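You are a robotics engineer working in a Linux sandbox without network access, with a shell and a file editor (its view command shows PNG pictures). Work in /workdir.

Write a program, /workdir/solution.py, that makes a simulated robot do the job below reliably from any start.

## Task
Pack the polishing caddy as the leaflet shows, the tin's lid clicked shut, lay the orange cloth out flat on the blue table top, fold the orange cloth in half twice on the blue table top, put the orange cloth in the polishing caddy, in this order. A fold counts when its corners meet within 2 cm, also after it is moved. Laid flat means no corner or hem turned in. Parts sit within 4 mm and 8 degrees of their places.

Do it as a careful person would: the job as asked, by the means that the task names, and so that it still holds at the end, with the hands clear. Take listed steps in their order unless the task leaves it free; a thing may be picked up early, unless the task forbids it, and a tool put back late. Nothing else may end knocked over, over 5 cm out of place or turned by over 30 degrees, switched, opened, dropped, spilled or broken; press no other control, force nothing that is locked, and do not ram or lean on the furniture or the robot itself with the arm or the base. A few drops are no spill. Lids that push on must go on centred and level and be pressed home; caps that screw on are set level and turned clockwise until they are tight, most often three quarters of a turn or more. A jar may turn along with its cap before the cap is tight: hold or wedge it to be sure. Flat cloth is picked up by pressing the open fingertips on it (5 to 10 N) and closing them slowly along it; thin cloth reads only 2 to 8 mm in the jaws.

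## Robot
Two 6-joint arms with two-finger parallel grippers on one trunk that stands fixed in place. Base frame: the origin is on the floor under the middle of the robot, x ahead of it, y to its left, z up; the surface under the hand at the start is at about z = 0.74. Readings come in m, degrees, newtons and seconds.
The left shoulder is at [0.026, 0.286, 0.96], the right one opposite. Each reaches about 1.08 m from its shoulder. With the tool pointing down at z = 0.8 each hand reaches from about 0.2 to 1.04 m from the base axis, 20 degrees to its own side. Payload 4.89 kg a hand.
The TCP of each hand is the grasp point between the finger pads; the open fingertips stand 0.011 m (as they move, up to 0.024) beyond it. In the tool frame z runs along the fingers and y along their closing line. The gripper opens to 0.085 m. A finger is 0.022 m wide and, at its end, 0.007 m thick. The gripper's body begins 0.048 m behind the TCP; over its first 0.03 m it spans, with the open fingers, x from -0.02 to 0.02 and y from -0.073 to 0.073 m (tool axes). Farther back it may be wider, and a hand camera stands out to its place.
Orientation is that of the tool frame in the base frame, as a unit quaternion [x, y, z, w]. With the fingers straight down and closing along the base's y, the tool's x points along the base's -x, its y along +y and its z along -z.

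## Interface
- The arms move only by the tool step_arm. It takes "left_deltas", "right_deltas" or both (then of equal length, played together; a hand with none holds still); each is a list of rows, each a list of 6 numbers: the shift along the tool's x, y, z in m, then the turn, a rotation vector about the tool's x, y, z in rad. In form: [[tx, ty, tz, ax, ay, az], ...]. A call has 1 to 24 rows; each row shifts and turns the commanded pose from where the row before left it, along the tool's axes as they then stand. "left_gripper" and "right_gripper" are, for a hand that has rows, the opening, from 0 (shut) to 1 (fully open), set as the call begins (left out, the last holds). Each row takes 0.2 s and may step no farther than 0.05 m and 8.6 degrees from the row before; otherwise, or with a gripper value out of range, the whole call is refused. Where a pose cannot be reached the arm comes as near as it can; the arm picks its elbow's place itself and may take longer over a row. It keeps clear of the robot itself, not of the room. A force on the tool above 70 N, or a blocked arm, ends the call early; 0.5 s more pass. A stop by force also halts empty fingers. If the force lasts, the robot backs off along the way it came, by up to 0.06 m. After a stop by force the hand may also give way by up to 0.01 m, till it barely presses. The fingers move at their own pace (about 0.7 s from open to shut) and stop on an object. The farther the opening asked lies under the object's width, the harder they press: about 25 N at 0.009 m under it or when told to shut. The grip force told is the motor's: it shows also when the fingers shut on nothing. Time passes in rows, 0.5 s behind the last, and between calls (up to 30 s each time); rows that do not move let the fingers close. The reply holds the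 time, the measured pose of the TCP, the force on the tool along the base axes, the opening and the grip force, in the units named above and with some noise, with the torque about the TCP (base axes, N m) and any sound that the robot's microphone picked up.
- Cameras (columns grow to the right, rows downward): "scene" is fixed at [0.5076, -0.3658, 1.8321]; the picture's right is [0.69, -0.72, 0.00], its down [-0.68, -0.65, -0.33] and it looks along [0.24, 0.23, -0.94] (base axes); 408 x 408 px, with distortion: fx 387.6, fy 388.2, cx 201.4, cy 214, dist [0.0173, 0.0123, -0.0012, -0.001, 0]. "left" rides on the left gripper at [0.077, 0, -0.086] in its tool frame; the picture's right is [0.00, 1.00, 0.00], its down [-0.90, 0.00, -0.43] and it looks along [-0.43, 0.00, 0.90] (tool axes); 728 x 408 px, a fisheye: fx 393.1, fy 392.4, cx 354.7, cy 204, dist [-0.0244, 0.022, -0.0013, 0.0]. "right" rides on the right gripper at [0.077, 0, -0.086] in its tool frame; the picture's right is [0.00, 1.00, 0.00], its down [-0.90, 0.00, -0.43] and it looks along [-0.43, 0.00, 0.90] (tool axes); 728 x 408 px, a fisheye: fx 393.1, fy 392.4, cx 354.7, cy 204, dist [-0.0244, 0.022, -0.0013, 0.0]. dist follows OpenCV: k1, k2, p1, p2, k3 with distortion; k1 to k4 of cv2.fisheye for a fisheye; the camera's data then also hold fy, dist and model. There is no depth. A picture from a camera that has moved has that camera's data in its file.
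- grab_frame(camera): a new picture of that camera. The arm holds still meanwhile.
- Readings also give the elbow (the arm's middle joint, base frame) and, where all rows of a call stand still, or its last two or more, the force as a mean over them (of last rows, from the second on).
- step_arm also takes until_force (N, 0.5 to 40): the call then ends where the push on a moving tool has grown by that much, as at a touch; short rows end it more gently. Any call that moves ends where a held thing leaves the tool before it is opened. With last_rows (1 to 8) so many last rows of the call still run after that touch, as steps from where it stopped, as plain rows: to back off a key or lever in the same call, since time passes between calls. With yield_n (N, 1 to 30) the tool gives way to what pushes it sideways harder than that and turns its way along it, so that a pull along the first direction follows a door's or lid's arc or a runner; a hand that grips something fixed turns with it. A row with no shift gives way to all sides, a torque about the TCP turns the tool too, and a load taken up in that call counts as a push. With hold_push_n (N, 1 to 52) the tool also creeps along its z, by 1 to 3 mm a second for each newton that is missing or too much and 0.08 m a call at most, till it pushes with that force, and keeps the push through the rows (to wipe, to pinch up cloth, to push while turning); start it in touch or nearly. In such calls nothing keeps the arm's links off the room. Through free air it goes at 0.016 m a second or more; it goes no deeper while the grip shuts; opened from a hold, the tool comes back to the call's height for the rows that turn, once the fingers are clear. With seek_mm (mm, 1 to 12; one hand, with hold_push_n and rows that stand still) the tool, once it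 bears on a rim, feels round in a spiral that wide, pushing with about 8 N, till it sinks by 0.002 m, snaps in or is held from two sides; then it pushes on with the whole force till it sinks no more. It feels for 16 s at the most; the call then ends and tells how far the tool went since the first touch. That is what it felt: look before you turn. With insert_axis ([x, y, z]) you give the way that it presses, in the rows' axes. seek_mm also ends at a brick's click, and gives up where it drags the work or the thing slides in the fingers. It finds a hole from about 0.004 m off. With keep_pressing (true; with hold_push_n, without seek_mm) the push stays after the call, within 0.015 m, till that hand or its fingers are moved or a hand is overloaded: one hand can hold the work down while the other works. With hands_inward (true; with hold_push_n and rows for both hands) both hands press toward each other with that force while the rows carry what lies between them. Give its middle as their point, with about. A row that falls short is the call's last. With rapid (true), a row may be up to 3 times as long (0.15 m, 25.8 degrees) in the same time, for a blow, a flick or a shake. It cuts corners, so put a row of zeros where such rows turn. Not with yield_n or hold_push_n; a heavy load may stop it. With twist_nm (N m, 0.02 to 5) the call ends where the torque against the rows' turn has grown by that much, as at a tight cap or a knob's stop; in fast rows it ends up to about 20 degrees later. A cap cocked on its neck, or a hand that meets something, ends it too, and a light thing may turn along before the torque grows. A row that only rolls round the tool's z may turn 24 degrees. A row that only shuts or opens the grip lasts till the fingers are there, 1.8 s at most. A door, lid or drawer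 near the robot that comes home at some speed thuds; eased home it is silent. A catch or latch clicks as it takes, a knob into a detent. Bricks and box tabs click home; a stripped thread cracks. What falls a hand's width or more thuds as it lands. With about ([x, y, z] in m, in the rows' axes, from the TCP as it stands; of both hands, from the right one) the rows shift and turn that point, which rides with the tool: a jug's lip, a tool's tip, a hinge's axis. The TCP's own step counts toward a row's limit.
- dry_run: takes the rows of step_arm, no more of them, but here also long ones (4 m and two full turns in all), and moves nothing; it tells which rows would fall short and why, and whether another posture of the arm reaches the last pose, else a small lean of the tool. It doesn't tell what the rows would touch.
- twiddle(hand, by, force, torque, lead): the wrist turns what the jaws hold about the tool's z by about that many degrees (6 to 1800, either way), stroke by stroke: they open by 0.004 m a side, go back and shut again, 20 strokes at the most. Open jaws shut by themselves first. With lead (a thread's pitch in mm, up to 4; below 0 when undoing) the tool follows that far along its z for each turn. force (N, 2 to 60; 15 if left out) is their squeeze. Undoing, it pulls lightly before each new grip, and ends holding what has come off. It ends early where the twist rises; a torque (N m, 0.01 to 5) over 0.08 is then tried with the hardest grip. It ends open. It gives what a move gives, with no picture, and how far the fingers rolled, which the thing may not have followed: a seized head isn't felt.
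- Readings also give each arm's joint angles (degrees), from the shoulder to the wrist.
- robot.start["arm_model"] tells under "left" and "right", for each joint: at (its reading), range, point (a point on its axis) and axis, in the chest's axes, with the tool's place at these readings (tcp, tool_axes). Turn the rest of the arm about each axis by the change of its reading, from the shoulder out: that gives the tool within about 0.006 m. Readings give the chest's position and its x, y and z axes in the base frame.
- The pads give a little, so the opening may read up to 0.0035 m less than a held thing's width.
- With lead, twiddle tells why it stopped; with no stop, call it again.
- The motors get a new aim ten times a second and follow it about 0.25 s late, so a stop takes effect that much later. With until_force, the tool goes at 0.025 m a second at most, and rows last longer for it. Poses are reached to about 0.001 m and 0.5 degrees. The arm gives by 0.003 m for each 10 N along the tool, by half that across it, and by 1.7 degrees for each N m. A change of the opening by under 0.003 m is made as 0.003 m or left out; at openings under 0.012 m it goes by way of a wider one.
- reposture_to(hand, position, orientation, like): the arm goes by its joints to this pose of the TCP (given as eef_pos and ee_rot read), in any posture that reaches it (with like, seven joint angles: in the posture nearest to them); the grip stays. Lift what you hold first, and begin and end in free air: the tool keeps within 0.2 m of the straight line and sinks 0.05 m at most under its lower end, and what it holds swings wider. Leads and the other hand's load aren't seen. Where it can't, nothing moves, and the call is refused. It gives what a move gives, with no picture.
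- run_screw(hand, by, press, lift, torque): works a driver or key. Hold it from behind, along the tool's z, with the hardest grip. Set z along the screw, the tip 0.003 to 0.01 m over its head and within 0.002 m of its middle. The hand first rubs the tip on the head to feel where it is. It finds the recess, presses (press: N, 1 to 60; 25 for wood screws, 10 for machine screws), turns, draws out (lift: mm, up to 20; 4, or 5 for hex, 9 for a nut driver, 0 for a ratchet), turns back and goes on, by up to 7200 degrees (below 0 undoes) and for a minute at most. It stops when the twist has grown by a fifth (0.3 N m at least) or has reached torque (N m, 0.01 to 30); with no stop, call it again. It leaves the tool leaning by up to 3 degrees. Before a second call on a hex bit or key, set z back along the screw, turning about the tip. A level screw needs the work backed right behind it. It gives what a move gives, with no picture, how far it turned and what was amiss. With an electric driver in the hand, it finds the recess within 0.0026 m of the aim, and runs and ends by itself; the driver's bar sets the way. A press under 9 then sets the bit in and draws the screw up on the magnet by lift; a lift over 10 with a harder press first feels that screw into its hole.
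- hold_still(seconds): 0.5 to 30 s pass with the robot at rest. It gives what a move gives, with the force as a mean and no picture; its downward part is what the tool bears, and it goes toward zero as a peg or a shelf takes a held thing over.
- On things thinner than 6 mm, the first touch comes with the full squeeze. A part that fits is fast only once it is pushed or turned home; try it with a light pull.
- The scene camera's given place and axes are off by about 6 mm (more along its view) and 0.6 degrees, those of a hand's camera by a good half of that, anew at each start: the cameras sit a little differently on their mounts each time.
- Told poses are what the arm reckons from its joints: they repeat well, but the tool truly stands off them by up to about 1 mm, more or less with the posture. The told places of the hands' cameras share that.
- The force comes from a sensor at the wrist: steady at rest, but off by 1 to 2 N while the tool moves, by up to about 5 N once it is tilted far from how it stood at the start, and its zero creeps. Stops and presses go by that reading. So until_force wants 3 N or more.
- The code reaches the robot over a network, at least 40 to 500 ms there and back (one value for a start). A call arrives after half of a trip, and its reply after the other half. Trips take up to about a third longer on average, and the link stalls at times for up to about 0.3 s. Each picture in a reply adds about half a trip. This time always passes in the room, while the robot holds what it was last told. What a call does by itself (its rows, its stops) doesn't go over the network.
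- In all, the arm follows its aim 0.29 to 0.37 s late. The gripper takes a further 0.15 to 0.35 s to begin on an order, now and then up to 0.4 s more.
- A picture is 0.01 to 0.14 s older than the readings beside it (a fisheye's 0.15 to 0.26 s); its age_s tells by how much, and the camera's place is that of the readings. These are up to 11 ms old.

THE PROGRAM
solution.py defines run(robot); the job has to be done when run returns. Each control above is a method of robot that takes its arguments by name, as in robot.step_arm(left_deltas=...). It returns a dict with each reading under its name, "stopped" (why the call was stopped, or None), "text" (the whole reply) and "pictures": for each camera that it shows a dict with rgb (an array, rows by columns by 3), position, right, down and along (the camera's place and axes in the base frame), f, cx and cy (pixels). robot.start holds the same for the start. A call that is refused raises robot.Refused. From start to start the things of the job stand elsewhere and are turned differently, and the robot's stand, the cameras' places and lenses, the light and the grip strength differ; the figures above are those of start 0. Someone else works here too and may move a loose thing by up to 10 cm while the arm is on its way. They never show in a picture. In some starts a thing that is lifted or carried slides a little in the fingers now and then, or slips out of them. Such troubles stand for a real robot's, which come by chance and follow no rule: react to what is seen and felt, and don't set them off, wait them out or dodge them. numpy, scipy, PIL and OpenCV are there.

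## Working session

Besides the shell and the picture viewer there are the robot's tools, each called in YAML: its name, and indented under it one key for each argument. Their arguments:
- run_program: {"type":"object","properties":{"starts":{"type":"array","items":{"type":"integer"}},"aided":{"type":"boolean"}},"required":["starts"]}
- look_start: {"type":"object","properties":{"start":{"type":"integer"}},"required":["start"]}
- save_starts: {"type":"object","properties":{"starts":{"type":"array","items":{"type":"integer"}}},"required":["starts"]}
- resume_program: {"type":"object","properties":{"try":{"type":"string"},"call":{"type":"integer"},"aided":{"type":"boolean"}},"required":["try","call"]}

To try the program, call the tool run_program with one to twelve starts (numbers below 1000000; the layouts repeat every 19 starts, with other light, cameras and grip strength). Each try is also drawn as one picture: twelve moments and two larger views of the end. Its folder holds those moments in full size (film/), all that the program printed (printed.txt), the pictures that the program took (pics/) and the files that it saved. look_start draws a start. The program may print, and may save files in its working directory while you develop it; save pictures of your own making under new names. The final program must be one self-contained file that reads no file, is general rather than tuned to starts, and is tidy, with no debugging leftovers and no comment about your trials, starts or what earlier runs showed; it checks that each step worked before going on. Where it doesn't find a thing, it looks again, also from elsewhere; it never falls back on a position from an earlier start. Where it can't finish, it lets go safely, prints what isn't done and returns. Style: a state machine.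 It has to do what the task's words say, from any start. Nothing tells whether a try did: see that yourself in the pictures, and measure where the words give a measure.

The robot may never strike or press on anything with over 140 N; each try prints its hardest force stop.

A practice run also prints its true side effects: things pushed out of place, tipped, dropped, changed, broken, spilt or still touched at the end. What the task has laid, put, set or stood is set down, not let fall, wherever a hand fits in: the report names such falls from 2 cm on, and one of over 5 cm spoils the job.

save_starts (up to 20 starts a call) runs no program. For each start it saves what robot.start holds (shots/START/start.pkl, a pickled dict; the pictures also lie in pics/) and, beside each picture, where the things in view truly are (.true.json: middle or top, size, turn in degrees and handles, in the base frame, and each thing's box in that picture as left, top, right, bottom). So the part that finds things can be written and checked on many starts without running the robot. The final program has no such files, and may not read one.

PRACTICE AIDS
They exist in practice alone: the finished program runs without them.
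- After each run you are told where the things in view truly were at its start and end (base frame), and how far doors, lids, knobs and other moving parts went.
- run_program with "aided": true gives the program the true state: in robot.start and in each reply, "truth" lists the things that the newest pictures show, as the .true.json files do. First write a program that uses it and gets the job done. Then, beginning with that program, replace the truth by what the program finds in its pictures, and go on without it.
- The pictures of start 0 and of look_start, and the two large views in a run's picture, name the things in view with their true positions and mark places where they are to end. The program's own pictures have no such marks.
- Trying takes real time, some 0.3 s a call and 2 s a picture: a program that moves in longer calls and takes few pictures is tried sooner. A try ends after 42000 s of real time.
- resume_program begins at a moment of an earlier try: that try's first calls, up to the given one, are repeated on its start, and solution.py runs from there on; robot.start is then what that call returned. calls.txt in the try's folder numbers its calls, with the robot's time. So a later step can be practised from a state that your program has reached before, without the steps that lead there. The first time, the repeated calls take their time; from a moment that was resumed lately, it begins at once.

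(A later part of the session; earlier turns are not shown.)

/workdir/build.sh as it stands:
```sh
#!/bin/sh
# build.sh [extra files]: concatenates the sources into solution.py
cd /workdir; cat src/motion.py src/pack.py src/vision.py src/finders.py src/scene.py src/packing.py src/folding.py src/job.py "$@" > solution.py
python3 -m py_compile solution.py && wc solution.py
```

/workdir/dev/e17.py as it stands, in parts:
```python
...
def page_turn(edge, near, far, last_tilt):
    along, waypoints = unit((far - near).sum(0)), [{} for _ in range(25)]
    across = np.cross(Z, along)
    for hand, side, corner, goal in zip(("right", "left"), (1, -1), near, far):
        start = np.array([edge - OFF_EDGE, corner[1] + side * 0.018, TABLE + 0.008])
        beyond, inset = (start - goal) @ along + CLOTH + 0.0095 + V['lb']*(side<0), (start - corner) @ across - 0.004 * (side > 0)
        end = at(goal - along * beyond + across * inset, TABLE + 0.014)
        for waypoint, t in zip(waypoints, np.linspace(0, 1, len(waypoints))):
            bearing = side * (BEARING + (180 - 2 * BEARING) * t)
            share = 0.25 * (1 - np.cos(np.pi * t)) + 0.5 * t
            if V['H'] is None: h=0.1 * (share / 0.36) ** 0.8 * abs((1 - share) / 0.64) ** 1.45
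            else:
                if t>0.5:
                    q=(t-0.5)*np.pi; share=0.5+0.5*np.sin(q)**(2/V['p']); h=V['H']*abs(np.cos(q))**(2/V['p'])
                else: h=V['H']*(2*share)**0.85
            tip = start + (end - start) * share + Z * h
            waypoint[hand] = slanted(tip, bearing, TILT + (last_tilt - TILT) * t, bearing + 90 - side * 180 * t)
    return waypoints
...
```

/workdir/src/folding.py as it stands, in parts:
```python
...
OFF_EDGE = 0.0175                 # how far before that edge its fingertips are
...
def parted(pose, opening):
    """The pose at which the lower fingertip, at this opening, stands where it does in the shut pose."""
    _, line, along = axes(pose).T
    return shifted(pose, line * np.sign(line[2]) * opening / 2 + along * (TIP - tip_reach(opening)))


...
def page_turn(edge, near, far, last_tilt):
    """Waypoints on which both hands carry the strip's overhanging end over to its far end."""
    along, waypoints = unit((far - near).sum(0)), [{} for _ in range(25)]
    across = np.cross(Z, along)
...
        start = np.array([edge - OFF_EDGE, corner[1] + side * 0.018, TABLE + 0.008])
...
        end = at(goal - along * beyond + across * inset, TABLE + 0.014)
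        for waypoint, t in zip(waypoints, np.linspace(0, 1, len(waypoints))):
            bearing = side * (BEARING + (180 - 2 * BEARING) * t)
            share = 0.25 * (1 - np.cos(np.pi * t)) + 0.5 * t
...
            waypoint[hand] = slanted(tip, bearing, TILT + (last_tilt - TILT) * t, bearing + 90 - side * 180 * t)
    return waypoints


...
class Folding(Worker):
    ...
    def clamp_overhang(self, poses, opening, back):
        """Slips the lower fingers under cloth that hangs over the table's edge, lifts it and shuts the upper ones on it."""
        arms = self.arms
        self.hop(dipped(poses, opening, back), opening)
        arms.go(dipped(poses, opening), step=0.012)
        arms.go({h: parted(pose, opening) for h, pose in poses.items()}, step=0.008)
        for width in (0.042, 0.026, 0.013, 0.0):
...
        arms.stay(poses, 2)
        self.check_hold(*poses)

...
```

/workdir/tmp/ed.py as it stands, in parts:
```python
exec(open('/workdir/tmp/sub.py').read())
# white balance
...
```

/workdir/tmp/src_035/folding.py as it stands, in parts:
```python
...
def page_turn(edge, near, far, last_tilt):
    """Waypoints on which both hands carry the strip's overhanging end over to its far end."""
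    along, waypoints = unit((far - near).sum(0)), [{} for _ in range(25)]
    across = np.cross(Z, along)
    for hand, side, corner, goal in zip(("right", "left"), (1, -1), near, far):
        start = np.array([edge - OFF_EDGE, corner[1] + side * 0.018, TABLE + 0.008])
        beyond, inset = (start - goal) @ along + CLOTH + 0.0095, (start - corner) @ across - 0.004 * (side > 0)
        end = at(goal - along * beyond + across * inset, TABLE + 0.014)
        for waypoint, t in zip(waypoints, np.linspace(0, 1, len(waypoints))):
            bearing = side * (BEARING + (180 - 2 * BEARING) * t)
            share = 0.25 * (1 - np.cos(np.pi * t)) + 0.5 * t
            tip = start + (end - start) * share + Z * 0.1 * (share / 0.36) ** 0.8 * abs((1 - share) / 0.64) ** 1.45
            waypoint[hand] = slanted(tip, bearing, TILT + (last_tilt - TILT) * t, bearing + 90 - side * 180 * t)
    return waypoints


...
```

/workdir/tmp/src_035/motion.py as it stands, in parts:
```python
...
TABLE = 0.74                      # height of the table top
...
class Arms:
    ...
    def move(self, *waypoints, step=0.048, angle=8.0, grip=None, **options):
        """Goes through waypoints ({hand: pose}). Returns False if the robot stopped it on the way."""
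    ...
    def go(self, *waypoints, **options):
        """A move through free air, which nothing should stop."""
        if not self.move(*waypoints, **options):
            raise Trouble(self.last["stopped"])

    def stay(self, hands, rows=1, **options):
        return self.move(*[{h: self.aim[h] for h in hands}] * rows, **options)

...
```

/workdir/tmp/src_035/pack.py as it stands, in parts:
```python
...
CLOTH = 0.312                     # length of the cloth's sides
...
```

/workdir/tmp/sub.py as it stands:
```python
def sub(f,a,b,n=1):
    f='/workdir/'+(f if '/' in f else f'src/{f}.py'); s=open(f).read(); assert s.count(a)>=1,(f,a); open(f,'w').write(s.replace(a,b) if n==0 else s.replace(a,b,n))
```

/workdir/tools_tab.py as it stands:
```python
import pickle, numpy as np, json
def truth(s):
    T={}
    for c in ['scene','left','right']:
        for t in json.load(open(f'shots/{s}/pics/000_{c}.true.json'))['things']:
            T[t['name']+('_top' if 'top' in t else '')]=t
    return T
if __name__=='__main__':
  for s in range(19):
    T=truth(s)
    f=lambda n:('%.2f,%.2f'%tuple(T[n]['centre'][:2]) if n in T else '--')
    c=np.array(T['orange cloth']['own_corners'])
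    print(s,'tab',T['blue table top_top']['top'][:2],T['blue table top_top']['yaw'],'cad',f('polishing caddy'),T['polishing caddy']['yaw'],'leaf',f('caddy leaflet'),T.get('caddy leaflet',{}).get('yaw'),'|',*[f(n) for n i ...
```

```bash
cd /workdir; python3 an23.py 037; python3 an23.py 036
```

```text
037/16   {'H': (0.1, 0.135), 'lb': 0.007} z [728 731] push [0 0] | fold2 [6. 3.] g 11 moved [-4. -2.] top 0.771 | swing [5. 3.] g 11 | end g 15
037/35   {'H': (0.1, 0.135), 'lb': 0.007} z [726 731] push [0 0] | fold2 [-11.  -8.] g 22 moved [9. 2.] top 0.766 | swing [-11. -11.] g 22 | end g 22
037/54   {'H': (0.1, 0.135), 'lb': 0.007} z [727 733] push [0 0] | fold2 [ 8. -1.] g 11 moved [-6. -2.] top 0.767 | swing [ 7. -1.] g 9 | end g 15
037/73   {'H': (0.115, 0.135), 'lb': 0.007} z [726 730] push [0 0] | fold2 [6. 0.] g 9 moved [-0. -1.] top 0.78 | swing [16.  4.] g 23 | end g 22
037/92   {'H': (0.115, 0.135), 'lb': 0.007} z [726 731] push [0 0] | fold2 [ 2. -2.] g 9 moved [-2. -2.] top 0.765 | swing [ 2. -3.] g 8 | end g 9
037/111  {'H': (0.115, 0.135), 'lb': 0.007} z [724 729] push [2 0] | fold2 [ 4. -4.] g 13 moved [-2. -2.] top 0.768 | swing [ 6. -4.] g 13 | end g 10
037/130  {'H': (0.1, 0.12), 'lb': 0.007} z [727 731] push [0 0] | fold2 [ 4. -4.] g 11 moved [0. 0.] top 0.768 | swing [ 4. -4.] g 10 | end g 14
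037/149  {'H': (0.1, 0.12), 'lb': 0.007} z [728 732] push [0 0] | fold2 [-2. -3.] g 11 moved [ 0. -2.] top 0.767 | swing [-2. -4.] g 10 | end g 5
037/168  {'H': (0.1, 0.12), 'lb': 0.007} z [726 730] push [0 0] | fold2 [0. 0.] g 9 moved [-2. -2.] top 0.765 | swing [0. 0.] g 8 | end g 11
037/187  {'H': (0.117, 0.117), 'lb': 0.007} z [728 732] push [0 0] | fold2 [-0. -3.] g 9 moved [5. 0.] top 0.766 | swing [10. -1.] g 15 | end g 16
037/206  {'H': (0.117, 0.117), 'lb': 0.007} z [730 733] push [0 0] | fold2 [-5. -2.] g 11 moved [-0. -2.] top 0.767 | swing [-4. -4.] g 10 | end g 10
037/225  {'H': (0.117, 0.117), 'lb': 0.007} z [728 731] push [0 0] | fold2 [ 4. -4.] g 12 moved [ 0. -0.] top 0.774 | swing [ 5. -3.] g 11 | end g 9
runs/036_start16/log.txt {'H': None, 'p': 0, 'lb': 0.007, 'out': 0.026, 'flip': 0, 'drag': 0.035} incomplete IndexError('list index out of range')
runs/036_start35/log.txt {'H': None, 'p': 0, 'lb': 0.007, 'out': 0.026, 'flip': 0, 'drag': 0.01} incomplete IndexError('list index out of range')
runs/036_start54/log.txt {'H': None, 'p': 0, 'lb': 0.007, 'out': 0.026, 'flip': 1, 'drag': 0.035} incomplete IndexError('list index out of range')
runs/036_start73/log.txt {'H': None, 'p': 0, 'lb': 0.007, 'out': 0.026, 'flip': 1, 'drag': 0.01} incomplete IndexError('list index out of range')
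runs/036_start92/log.txt {'H': 0.135, 'p': 2, 'lb': 0.007, 'out': 0.026, 'flip': 0, 'drag': 0.035} incomplete IndexError('list index out of range')
runs/036_start111/log.txt {'H': 0.135, 'p': 2, 'lb': 0.007, 'out': 0.026, 'flip': 0, 'drag': 0.01} incomplete IndexError('list index out of range')
runs/036_start130/log.txt {'H': 0.135, 'p': 2, 'lb': 0.007, 'out': 0.026, 'flip': 1, 'drag': 0.035} incomplete IndexError('list index out of range')
runs/036_start149/log.txt {'H': 0.135, 'p': 2, 'lb': 0.007, 'out': 0.026, 'flip': 1, 'drag': 0.01} incomplete IndexError('list index out of range')
runs/036_start168/log.txt {'H': 0.135, 'p': 1.4, 'lb': 0.007, 'out': 0.026, 'flip': 0, 'drag': 0.035} incomplete IndexError('list index out of range')
runs/036_start187/log.txt {'H': 0.135, 'p': 1.4, 'lb': 0.007, 'out': 0.026, 'flip': 0, 'drag': 0.01} incomplete IndexError('list index out of range')
runs/036_start206/log.txt {'H': 0.135, 'p': 1.4, 'lb': 0.007, 'out': 0.026, 'flip': 1, 'drag': 0.035} incomplete IndexError('list index out of range')
runs/036_start225/log.txt {'H': 0.135, 'p': 1.4, 'lb': 0.007, 'out': 0.026, 'flip': 1, 'drag': 0.01} incomplete IndexError('list index out of range')
```

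```bash
cd /workdir && python3 - <<'EOF'
exec(open('/workdir/tmp/sub.py').read())
sub('folding','''    for hand, side, corner, goal in zip(("right", "left"), (1, -1), near, far):
        start = np.array([edge - OFF_EDGE, corner[1] + side * 0.018, TABLE + 0.008])
        beyond, inset = (start - goal) @ along + CLOTH + 0.0095, (start - corner) @ across - 0.004 * (side > 0)
''','''    for hand, side, corner, goal, height in zip(("right", "left"), (1, -1), near, far, (0.105, 0.12)):
        start = np.array([edge - OFF_EDGE, corner[1] + side * 0.018, TABLE + 0.008])
        beyond, inset = (start - goal) @ along + CLOTH + 0.013 - 0.0035 * side, (start - corner) @ across - 0.004 * (side > 0)
''')
sub('folding','''            tip = start + (end - start) * share + Z * 0.1 * (share / 0.36) ** 0.8 * abs((1 - share) / 0.64) ** 1.45
''','''            rise = np.interp(share, [0, 0.1, 0.25, 0.5, 0.65, 0.8, 0.92, 1], [0, 0.3, 0.6, 1, 0.865, 0.62, 0.335, 0])
            tip = start + (end - start) * share + (Z * height + across * side * 0.002) * rise
''')
sub('folding','''        for width in (0.042, 0.026, 0.013, 0.0):
            arms.go({h: parted(pose, max(width, 0.003)) for h, pose in poses.items()}, grip=width)
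        arms.stay(poses, 2)
''','''        for width in (0.042, 0.026, 0.013, 0.0):
            closer = {h: parted(pose, max(width, 0.003)) for h, pose in poses.items()}
            if not arms.move(closer, grip=width):
                arms.go(closer, grip=width)
        arms.stay(poses, 2)
''')
EOF
./build.sh && grep -n "left the tool" runs/037_start54/*.txt | head -5; cat dev/hook.py | head -80
```

```text
 1780 11304 90382 solution.py
runs/037_start54/log.txt:169:#107 t231.2 clamp_overhang 1 {'right_gripper': 0.15} r [0.4403, 0.173, 0.765] F[-0.5, 2.4, -0.3] w0.0128 stopped in row 1 (right hand): the held thing left the tool; the commanded pose is now the measured one
runs/037_start54/log.txt:171:!! TROUBLE Trouble('stopped in row 1 (right hand): the held thing left the tool; the commanded pose is now the measured one')
runs/037_start54/printed.txt:22:<run_path>.Trouble: stopped in row 1 (right hand): the held thing left the tool; the commanded pose is now the measured one


import pickle, traceback, time, sys
_f=open('log.txt','w')
def _r(x):
    if isinstance(x,np.ndarray): return np.round(x,4).tolist()
    if isinstance(x,(float,np.floating)): return round(float(x),4)
    return x
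def log(*a): print(*map(_r,a),file=_f,flush=True)
def mm(v): return np.round(np.asarray(v)*1000,1).tolist()
def things(r): return {x['name']+('_top' if 'top' in x else ''):x for x in (r.get('truth') or [])}
class Spy:
    def __init__(s,robot): s.r=robot; s.start=robot.start; s.Refused=robot.Refused; s.n=0; s.last=robot.start; s.T=things(robot.start); s.calls=0; s.job=None; s.state=''
    def who(s):
        f=sys._getframe(2)
        while f.f_code.co_name in('move','go','stay','nudge','rest','look','<lambda>','<listcomp>','<dictcomp>','note','step_arm','hold_still'): f=f.f_back
        return f.f_code.co_name
    def note(s,L,k,hs):
        s.last=L; s.calls+=1; s.T.update(things(L))
        if L['clock']>LIMIT: log('!! TIME LIMIT'); raise KeyboardInterrupt
        notes=[l[:200] for l in L['text'].split('\n') if l and not l.startswith(('left_','right_','clock','chest','stops so','hardest')) and 'joints allow' not in l and 'mean' not in l]
        if hs or notes: log(f'#{s.calls} t{L["clock"]}',s.who(),hs and len(k[hs[0]+'_deltas']),{a:(round(float(v),2) if isinstance(v,float) else v) for a,v in k.items() if 'deltas' not in a and 'axis' not in a},*[f"{h[0]} {L[h+'_eef_pos']} F{L[h+'_ft_force']} w{L[h+'_width']}" for h in hs],*notes)
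        if hs and s.state in CLOTHY and 'orange cloth' in s.T: s.cloth('  c')
        return L
    def cloth(s,tag):
        c=s.T['orange cloth']; C=np.array(c['own_corners'])
        log(tag,'own',np.round(C*1000).astype(int).tolist(),'open',c['lies_open'],'top',c['top_z'],'gap',int(1000*max(norm(a-b) for a in C for b in C)))
    def step_arm(s,**k): return s.note(s.r.step_arm(**k),k,[h for h in HANDS if h+'_deltas' in k])
    def hold_still(s,**k): return s.note(s.r.hold_still(**k),k,[])
    def grab_frame(s,camera):
        r=s.r.grab_frame(camera=camera); s.calls+=1; s.T.update(things(r))
        d=dict(r['pictures'][camera]); d['truth']=things(r); d['all']=dict(s.T); d['reading']={k:v for k,v in s.last.items() if k not in('pictures','truth','text','arm_model')}
        d.update(s.job.cameras.get(camera,{}))
        name=f'p{s.n:02d}_{s.state}_{camera[0]}'; cv2.imwrite(name+'.png',np.asarray(d.pop('rgb'))[...,::-1]); pickle.dump(d,open(name+'.pkl','wb')); s.n+=1
        log(f'#{s.calls} pic',name)
        return r
CLOTHY=('fold_again','swing_packet','take_packet','lay_packet')
def report(J,spy):
    S,T=J.scene,spy.T
    if S.caddy is not None and 'polishing caddy' in T:
        K=T['polishing caddy']; log('   caddy',S.caddy,'err',mm(S.caddy[:2]-K['centre'][:2]),wrap(S.caddy[2]-K['yaw']))
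        for n in PARTS:
            if n in S.parts and n in T and (n==J.name or spy.state in('survey','check_all')) and not(spy.state!='check_all' and spy.state.endswith(('cloth','spread','once','strip','again','packet'))):
                p=held_place(J.arms.measured(J.plan.hand),J.grip) if n==J.name and J.grip is not None else S.parts[n]
                log('   ',n,T[n]['centre'],'tilt',T[n].get('tilt'),'err',mm(p.origin+p.frame[:,2]*PARTS[n].height/2-T[n]['centre']),'off seat',mm(T[n]['centre']-seat(np.array([*K['centre'][:2],K['yaw']]),n)-Z*PARTS[n].height/2) if spy.state.startswith(('check','insert','press')) else '')
    if spy.state in('survey','fetch') and J.plan: log('   plan',*J.plan)
    if S.cloth and spy.state not in('fetch','set_down','insert','check_seat','press_lid'):
        log('   seen',np.round(S.cloth.corners[:,:2]*1000).astype(int).tolist(),'area',S.cloth.area,'edge',S.edge,'shape',J.shape)
        if 'orange cloth' in T:
            O=np.array(T['orange cloth']['corners'])[:,:2]; log('   err',[mm(c-O[np.argmin(norm(O-c))]) for c in S.cloth.corners[:,:2]]); spy.cloth('   CLOTH')
def _wrap(name):
    f=getattr(Job,name)
    def g(J,*a,**k):
        spy=J.robot
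        if a or k: return f(J,*a,**k)
        spy.job=J; spy.state=name; log('==',name,J.name if name in('set_down','insert','check_seat') else '','call',spy.calls); t=time.process_time()
        try: out=f(J)
        except Exception as e:
            log('!! TROUBLE',repr(e) if isinstance(e,Trouble) else traceback.format_exc()[-900:]); raise
        finally:
            try: report(J,spy)
            except Exception: log('report',traceback.format_exc()[-300:])
        log('   ->',out,'cpu',round(time.process_time()-t,1))
        return None if out in STOP_AT else out
    setattr(Job,name,g)
STOP_AT=(); LIMIT=900
for _n in 'survey fetch set_down insert check_seat press_lid inspect_cloth spread fold_once pull_strip fold_again swing_packet take_packet carry_packet lay_packet check_all recover'.split(): _wrap(_n)
def _logged(cls,name,fmt):
    f=getattr(cls,name)
    def g(*a,**k):
        out=f(*a,**k); log('   .',name,*fmt(a,out)); return out
    setattr(cls,name,g)
_logged(Job,'lower',lambda a,o:[mm(o)])
_logged(Job,'seen_grip',lambda a,o:[mm(o[:3]),o[3]])
_logged(Job,'hook_lid',lambda a,o:[mm(o)])
_logged(Job,'sink',lambda a,o:[mm(o)])
_logged(Scene,'update_part',lambda a,o:[a[2],o,*([a[0].parts[a[2]].origin,round(float(a[0].parts[a[2]].frame[2,2]),3),round(a[0].parts[a[2]].share,2),a[0].in_seat(a[2])] if o else [])])
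_logged(Job,'hem_middles',lambda a,o:[mm(o['right'][:2]),mm(o['left'][:2])])
_logged(Job,'margin',lambda a,o:[o])
_logged(Job,'plan_lay',lambda a,o:[o[0].roll,*o[1:]])
```

```bash
cd /workdir && (time python3 dev/sim.py 0 1 2 3 4 5 6 7 8 9 10 11 12 13 14 15 16 17 18) 2>&1 | tail -60
```

```text
0 edge 0.51 t 416 pics 44 (np.float64(0.016), 'fetch', 'right') [] fetchR10 insert(1.6s) fetchR30 fetchR0 fetchL0 set_do fetchR0 insert(1.7s) fetchR0 fetch inspec spread fold_o pull_s fold_a swing_ take_p carry_ -81 -8 -61 -11 -98 -8 -62 -2 9 -81 -8 -61 -11 -98 -8 -62 -2 9 lay_pa[90,-182,40]
1 edge 0.46 t 430 pics 47 (np.float64(0.017), 'fetch', 'right') [] fetchR0 fetchR10 fetchR0 fetchL0 set_do fetchR0 fetchL0 set_do fetchR0 fetch inspec spread fold_o pull_s fold_a swing_ take_p carry_ 12 12 lay_pa[-90,-70,40]
2 edge 0.31 t 409 pics 44 (np.float64(0.016), 'fetch', 'right') [] fetchR0 fetchR0 fetchR20 insert(1.9s) fetchR10 fetchL0 set_do fetchR0 fetch inspec spread fold_o pull_s fold_a swing_ take_p carry_ 12 12 lay_pa[-90,-26,40]
3 edge 0.36 t 406 pics 44 (np.float64(0.013), 'fetch', 'right') [] fetchR0 fetchL0 set_do fetchR0 fetchR0 fetchR0 fetchR10 fetch inspec spread fold_o pull_s fold_a swing_ take_p carry_ 12 12 lay_pa[-90,-93,40]
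4 edge 0.31 t 444 pics 47 (np.float64(0.02), 'fetch', 'right') [] fetchR0 fetchL0 set_do fetchR0 fetchL0 set_do fetchR0 fetchR10 insert(1.4s) fetchR20 insert(1.4s) fetch inspec spread fold_o pull_s fold_a swing_ take_p carry_ -8 -8 -11 57 -8 -8 -11 57 lay_pa[-90,-113,40]
5 edge 0.36 t 419 pics 44 (np.float64(0.015), 'fetch', 'right') [] fetchL0 set_do fetchR0 fetchR0 fetchR0 insert(1.3s) fetchR20 insert(2.2s) fetchR10 fetch inspec spread fold_o pull_s fold_a swing_ take_p carry_ 65 65 lay_pa[-90,-85,40]
6 edge 0.31 t 418 pics 44 (np.float64(0.014), 'fetch', 'right') [] fetchL0 set_do fetchR0 fetchR20 fetchR0 insert(1.2s) fetchR20 insert(2.0s) fetchR0 fetch inspec spread fold_o pull_s fold_a swing_ take_p carry_ -8 59 -8 59 lay_pa[-90,-98,40]
7 edge 0.51 t 441 pics 47 (np.float64(0.014), 'fetch', 'right') [] fetchR30 insert(1.3s) fetchL20 set_do fetchR0 fetchR0 fetchR0 fetchL0 set_do fetchR0 fetch inspec spread fold_o pull_s fold_a swing_ take_p carry_ -8 -11 -93 -8 -75 -2 -110 -2 -11 -78 28 -8 -11 -93 -8 -75 -2 -110 -2 -11 -78 28 lay_pa[90,-154,40]
8 edge 0.51 t 381 pics 41 (np.float64(0.017), 'fetch', 'right') [] fetchR0 fetchR30 fetchR20 fetchR0 insert(1.1s) fetchR0 insert(1.8s) fetch inspec spread fold_o pull_s fold_a swing_ take_p carry_ 12 12 lay_pa[-90,-74,40]
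9 edge 0.36 t 422 pics 44 (np.float64(0.013), 'fetch', 'right') [] fetchR0 fetchR20 fetchL0 set_do fetchR0 fetchR10 insert(1.8s) fetchR20 insert(2.2s) fetch inspec spread fold_o pull_s fold_a swing_ take_p carry_ 65 65 lay_pa[-90,-68,40]
10 edge 0.46 t 418 pics 44 (np.float64(0.012), 'fetch', 'right') [] fetchR0 fetchR0 fetchR20 insert(1.3s) fetchL0 set_do fetchR0 fetchR20 insert(1.6s) fetch inspec spread fold_o pull_s fold_a swing_ take_p carry_ -8 -8 -11 -2 60 -8 -8 -11 -2 60 lay_pa[-90,-132,40]
11 edge 0.51 t 491 pics 53 (np.float64(0.015), 'check_all', 'right') [] fetchL0 set_do fetchR0 fetchL0 set_do fetchR0 fetchL0 set_do fetchR0 fetchL0 set_do fetchR10 fetchR0 fetch inspec spread fold_o pull_s fold_a swing_ take_p carry_ -8 -11 -8 -105 -88 -2 -120 27 -8 -11 -8 -105 -88 -2 -120 27 lay_pa[90,-156,40]
12 edge 0.41 t 407 pics 44 (np.float64(0.01), 'insert', 'right') [] fetchL0 set_do fetchR0 fetchR0 fetchR20 insert(1.1s) fetchR-10 insert(2.5s) fetchR20 insert(2.8s) fetch inspec spread fold_o pull_s fold_a swing_ take_p carry_ 65 65 lay_pa[-90,29,40]
13 edge 0.46 t 407 pics 44 (np.float64(0.013), 'fetch', 'right') [] fetchR0 fetchR20 fetchR0 insert(1.0s) fetchR10 insert(1.7s) fetchL0 set_do fetchR0 fetch inspec spread fold_o pull_s fold_a swing_ take_p carry_ 12 12 lay_pa[-90,-84,40]
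14 edge 0.46 t 432 pics 47 (np.float64(0.015), 'fetch', 'right') [] fetchL10 set_do fetchR0 fetchR0 fetchR20 insert(1.1s) fetchL0 set_do fetchR0 fetchR0 insert(1.8s) fetch inspec spread fold_o pull_s fold_a swing_ take_p carry_ 12 12 lay_pa[-90,-92,40]
15 edge 0.41 t 433 pics 47 (np.float64(0.016), 'fetch', 'right') [] fetchL0 set_do fetchR0 fetchL0 set_do fetchR0 fetchR0 insert(1.8s) fetchR0 insert(2.2s) fetchR-20 insert(2.1s) fetch inspec spread fold_o pull_s fold_a swing_ take_p carry_ 12 12 lay_pa[-90,-108,40]
16 edge 0.46 t 439 pics 47 (np.float64(0.013), 'fetch', 'right') [] fetchR20 fetchR0 fetchL0 set_do fetchR0 fetchL10 set_do fetchR0 fetchR20 insert(1.1s) fetch inspec spread fold_o pull_s fold_a swing_ take_p carry_ 12 12 lay_pa[-90,-54,40]
17 edge 0.41 t 418 pics 44 (np.float64(0.021), 'fetch', 'right') [] fetchR0 fetchL0 set_do fetchR0 fetchR0 insert(1.3s) fetchR0 fetchR10 fetch inspec spread fold_o pull_s fold_a swing_ take_p carry_ 65 65 lay_pa[-90,-89,40]
18 edge 0.41 t 432 pics 47 (np.float64(0.015), 'fetch', 'right') [] fetchL0 set_do fetchR0 fetchR10 fetchR10 insert(1.1s) fetchL10 set_do fetchR0 fetchR20 insert(1.7s) fetch inspec spread fold_o pull_s fold_a swing_ take_p carry_ 12 12 lay_pa[-90,-100,40]

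real	1m55.215s
user	1m53.758s
sys	0m1.859s
```

```bash
cd /workdir && ./build.sh && rm -rf tmp/src_038 && cp -r src tmp/src_038 && cat tmp/chk35.py
```

```text
 1780 11304 90382 solution.py
import numpy as np
from itertools import combinations
D = {
300: ([0.714,-0.298],-34,[[0.716,-0.172],[0.764,-0.205],[0.807,-0.233],[0.845,-0.259]],[[0.659,-0.228,0.749],[0.663,-0.232,0.747],[0.646,-0.235,0.748],[0.669,-0.222,0.749]],[0.695,-0.321]),
301: ([0.788,-0.351],21,[[0.685,-0.278],[0.742,-0.256],[0.789,-0.238],[0.832,-0.222]],[[0.7,-0.341,0.75],[0.697,-0.34,0.748],[0.698,-0.333,0.747],[0.708,-0.332,0.745]],[0.788,-0.388]),
302: ([0.7,-0.493],166,[[0.745,-0.61],[0.685,-0.597],[0.635,-0.586],[0.592,-0.575]],[[0.653,-0.378,0.749],[0.652,-0.375,0.747],[0.656,-0.37,0.746],[0.653,-0.38,0.745]],[0.706,-0.459]),
303: ([0.67,-0.399],-25,[[0.651,-0.274],[0.705,-0.3],[0.75,-0.321],[0.792,-0.34]],[[0.613,-0.333,0.75],[0.616,-0.33,0.749],[0.62,-0.324,0.747],[0.623,-0.327,0.746]],[0.644,-0.427]),
304: ([0.774,-0.425],73,[[0.655,-0.46],[0.67,-0.403],[0.685,-0.353],[0.698,-0.312]],[[0.715,-0.481,0.749],[0.713,-0.483,0.747],[0.71,-0.478,0.746],[0.714,-0.478,0.745]],[0.809,-0.447]),
305: ([0.7,-0.378],6,[[0.619,-0.282],[0.68,-0.274],[0.731,-0.268],[0.776,-0.264]],[[0.622,-0.35,0.75],[0.621,-0.345,0.748],[0.624,-0.339,0.747],[0.628,-0.341,0.745]],[0.697,-0.413]),
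306: ([0.623,-0.321],49,[[0.499,-0.305],[0.538,-0.259],[0.571,-0.221],[0.602,-0.188]],[[0.548,-0.342,0.75],[0.545,-0.34,0.749],[0.539,-0.348,0.747],[0.542,-0.346,0.745]],[0.646,-0.349]),
307: ([0.593,-0.405],-18,[[0.56,-0.282],[0.616,-0.302],[0.665,-0.317],[0.708,-0.332]],[[0.532,-0.345,0.75],[0.532,-0.343,0.748],[0.536,-0.338,0.747],[0.539,-0.34,0.745]],[0.575,-0.436]),
308: ([0.63,-0.284],142,[[0.622,-0.409],[0.573,-0.374],[0.534,-0.342],[0.497,-0.314]],[[0.627,-0.144,0.747],[0.63,-0.14,0.745],[0.65,-0.143,0.747],[0.652,-0.147,0.745]],[0.647,-0.243]),
309: ([0.564,-0.451],170,[[0.615,-0.565],[0.555,-0.555],[0.505,-0.547],[0.461,-0.54]],[[0.502,-0.349,0.749],[0.501,-0.349,0.748],[0.506,-0.339,0.747],[0.507,-0.344,0.745]],[0.567,-0.42]),
310: ([0.649,-0.295],158,[[0.676,-0.417],[0.618,-0.396],[0.571,-0.377],[0.53,-0.361]],[[0.621,-0.174,0.75],[0.621,-0.169,0.748],[0.624,-0.163,0.746],[0.626,-0.167,0.745]],[0.658,-0.262]),
311: ([0.816,-0.272],93,[[0.717,-0.346],[0.711,-0.287],[0.71,-0.236],[0.706,-0.19]],[[0.923,-0.199,0.754],[0.928,-0.197,0.752],[0.928,-0.183,0.749],[0.923,-0.179,0.746]],[0.849,-0.261]),
}
W = np.array([[-.07,.1055],[-.01,.1055],[.041,.1055],[.0865,.1055]])
for s,(c,yaw,parts,cor,mid) in D.items():
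    a=np.radians(yaw); R=np.array([[np.cos(a),-np.sin(a)],[np.sin(a),np.cos(a)]])
    loc=(np.array(parts)-c)@R
    cor=np.array(cor)
    g={f"{i}{j}":round(1000*np.linalg.norm(cor[i]-cor[j]),1) for i,j in combinations(range(4),2)}
    print(s,"wells",np.round(1000*np.linalg.norm(loc-W,axis=1),1),"max gap",max(g.values()),g,"cloth mid",np.round(1000*((np.array(mid)-c)@R-[0,-.035])),"corner",np.round(1000*((cor[:,:2].mean(0)-c)@R-[0,-.035])))
```

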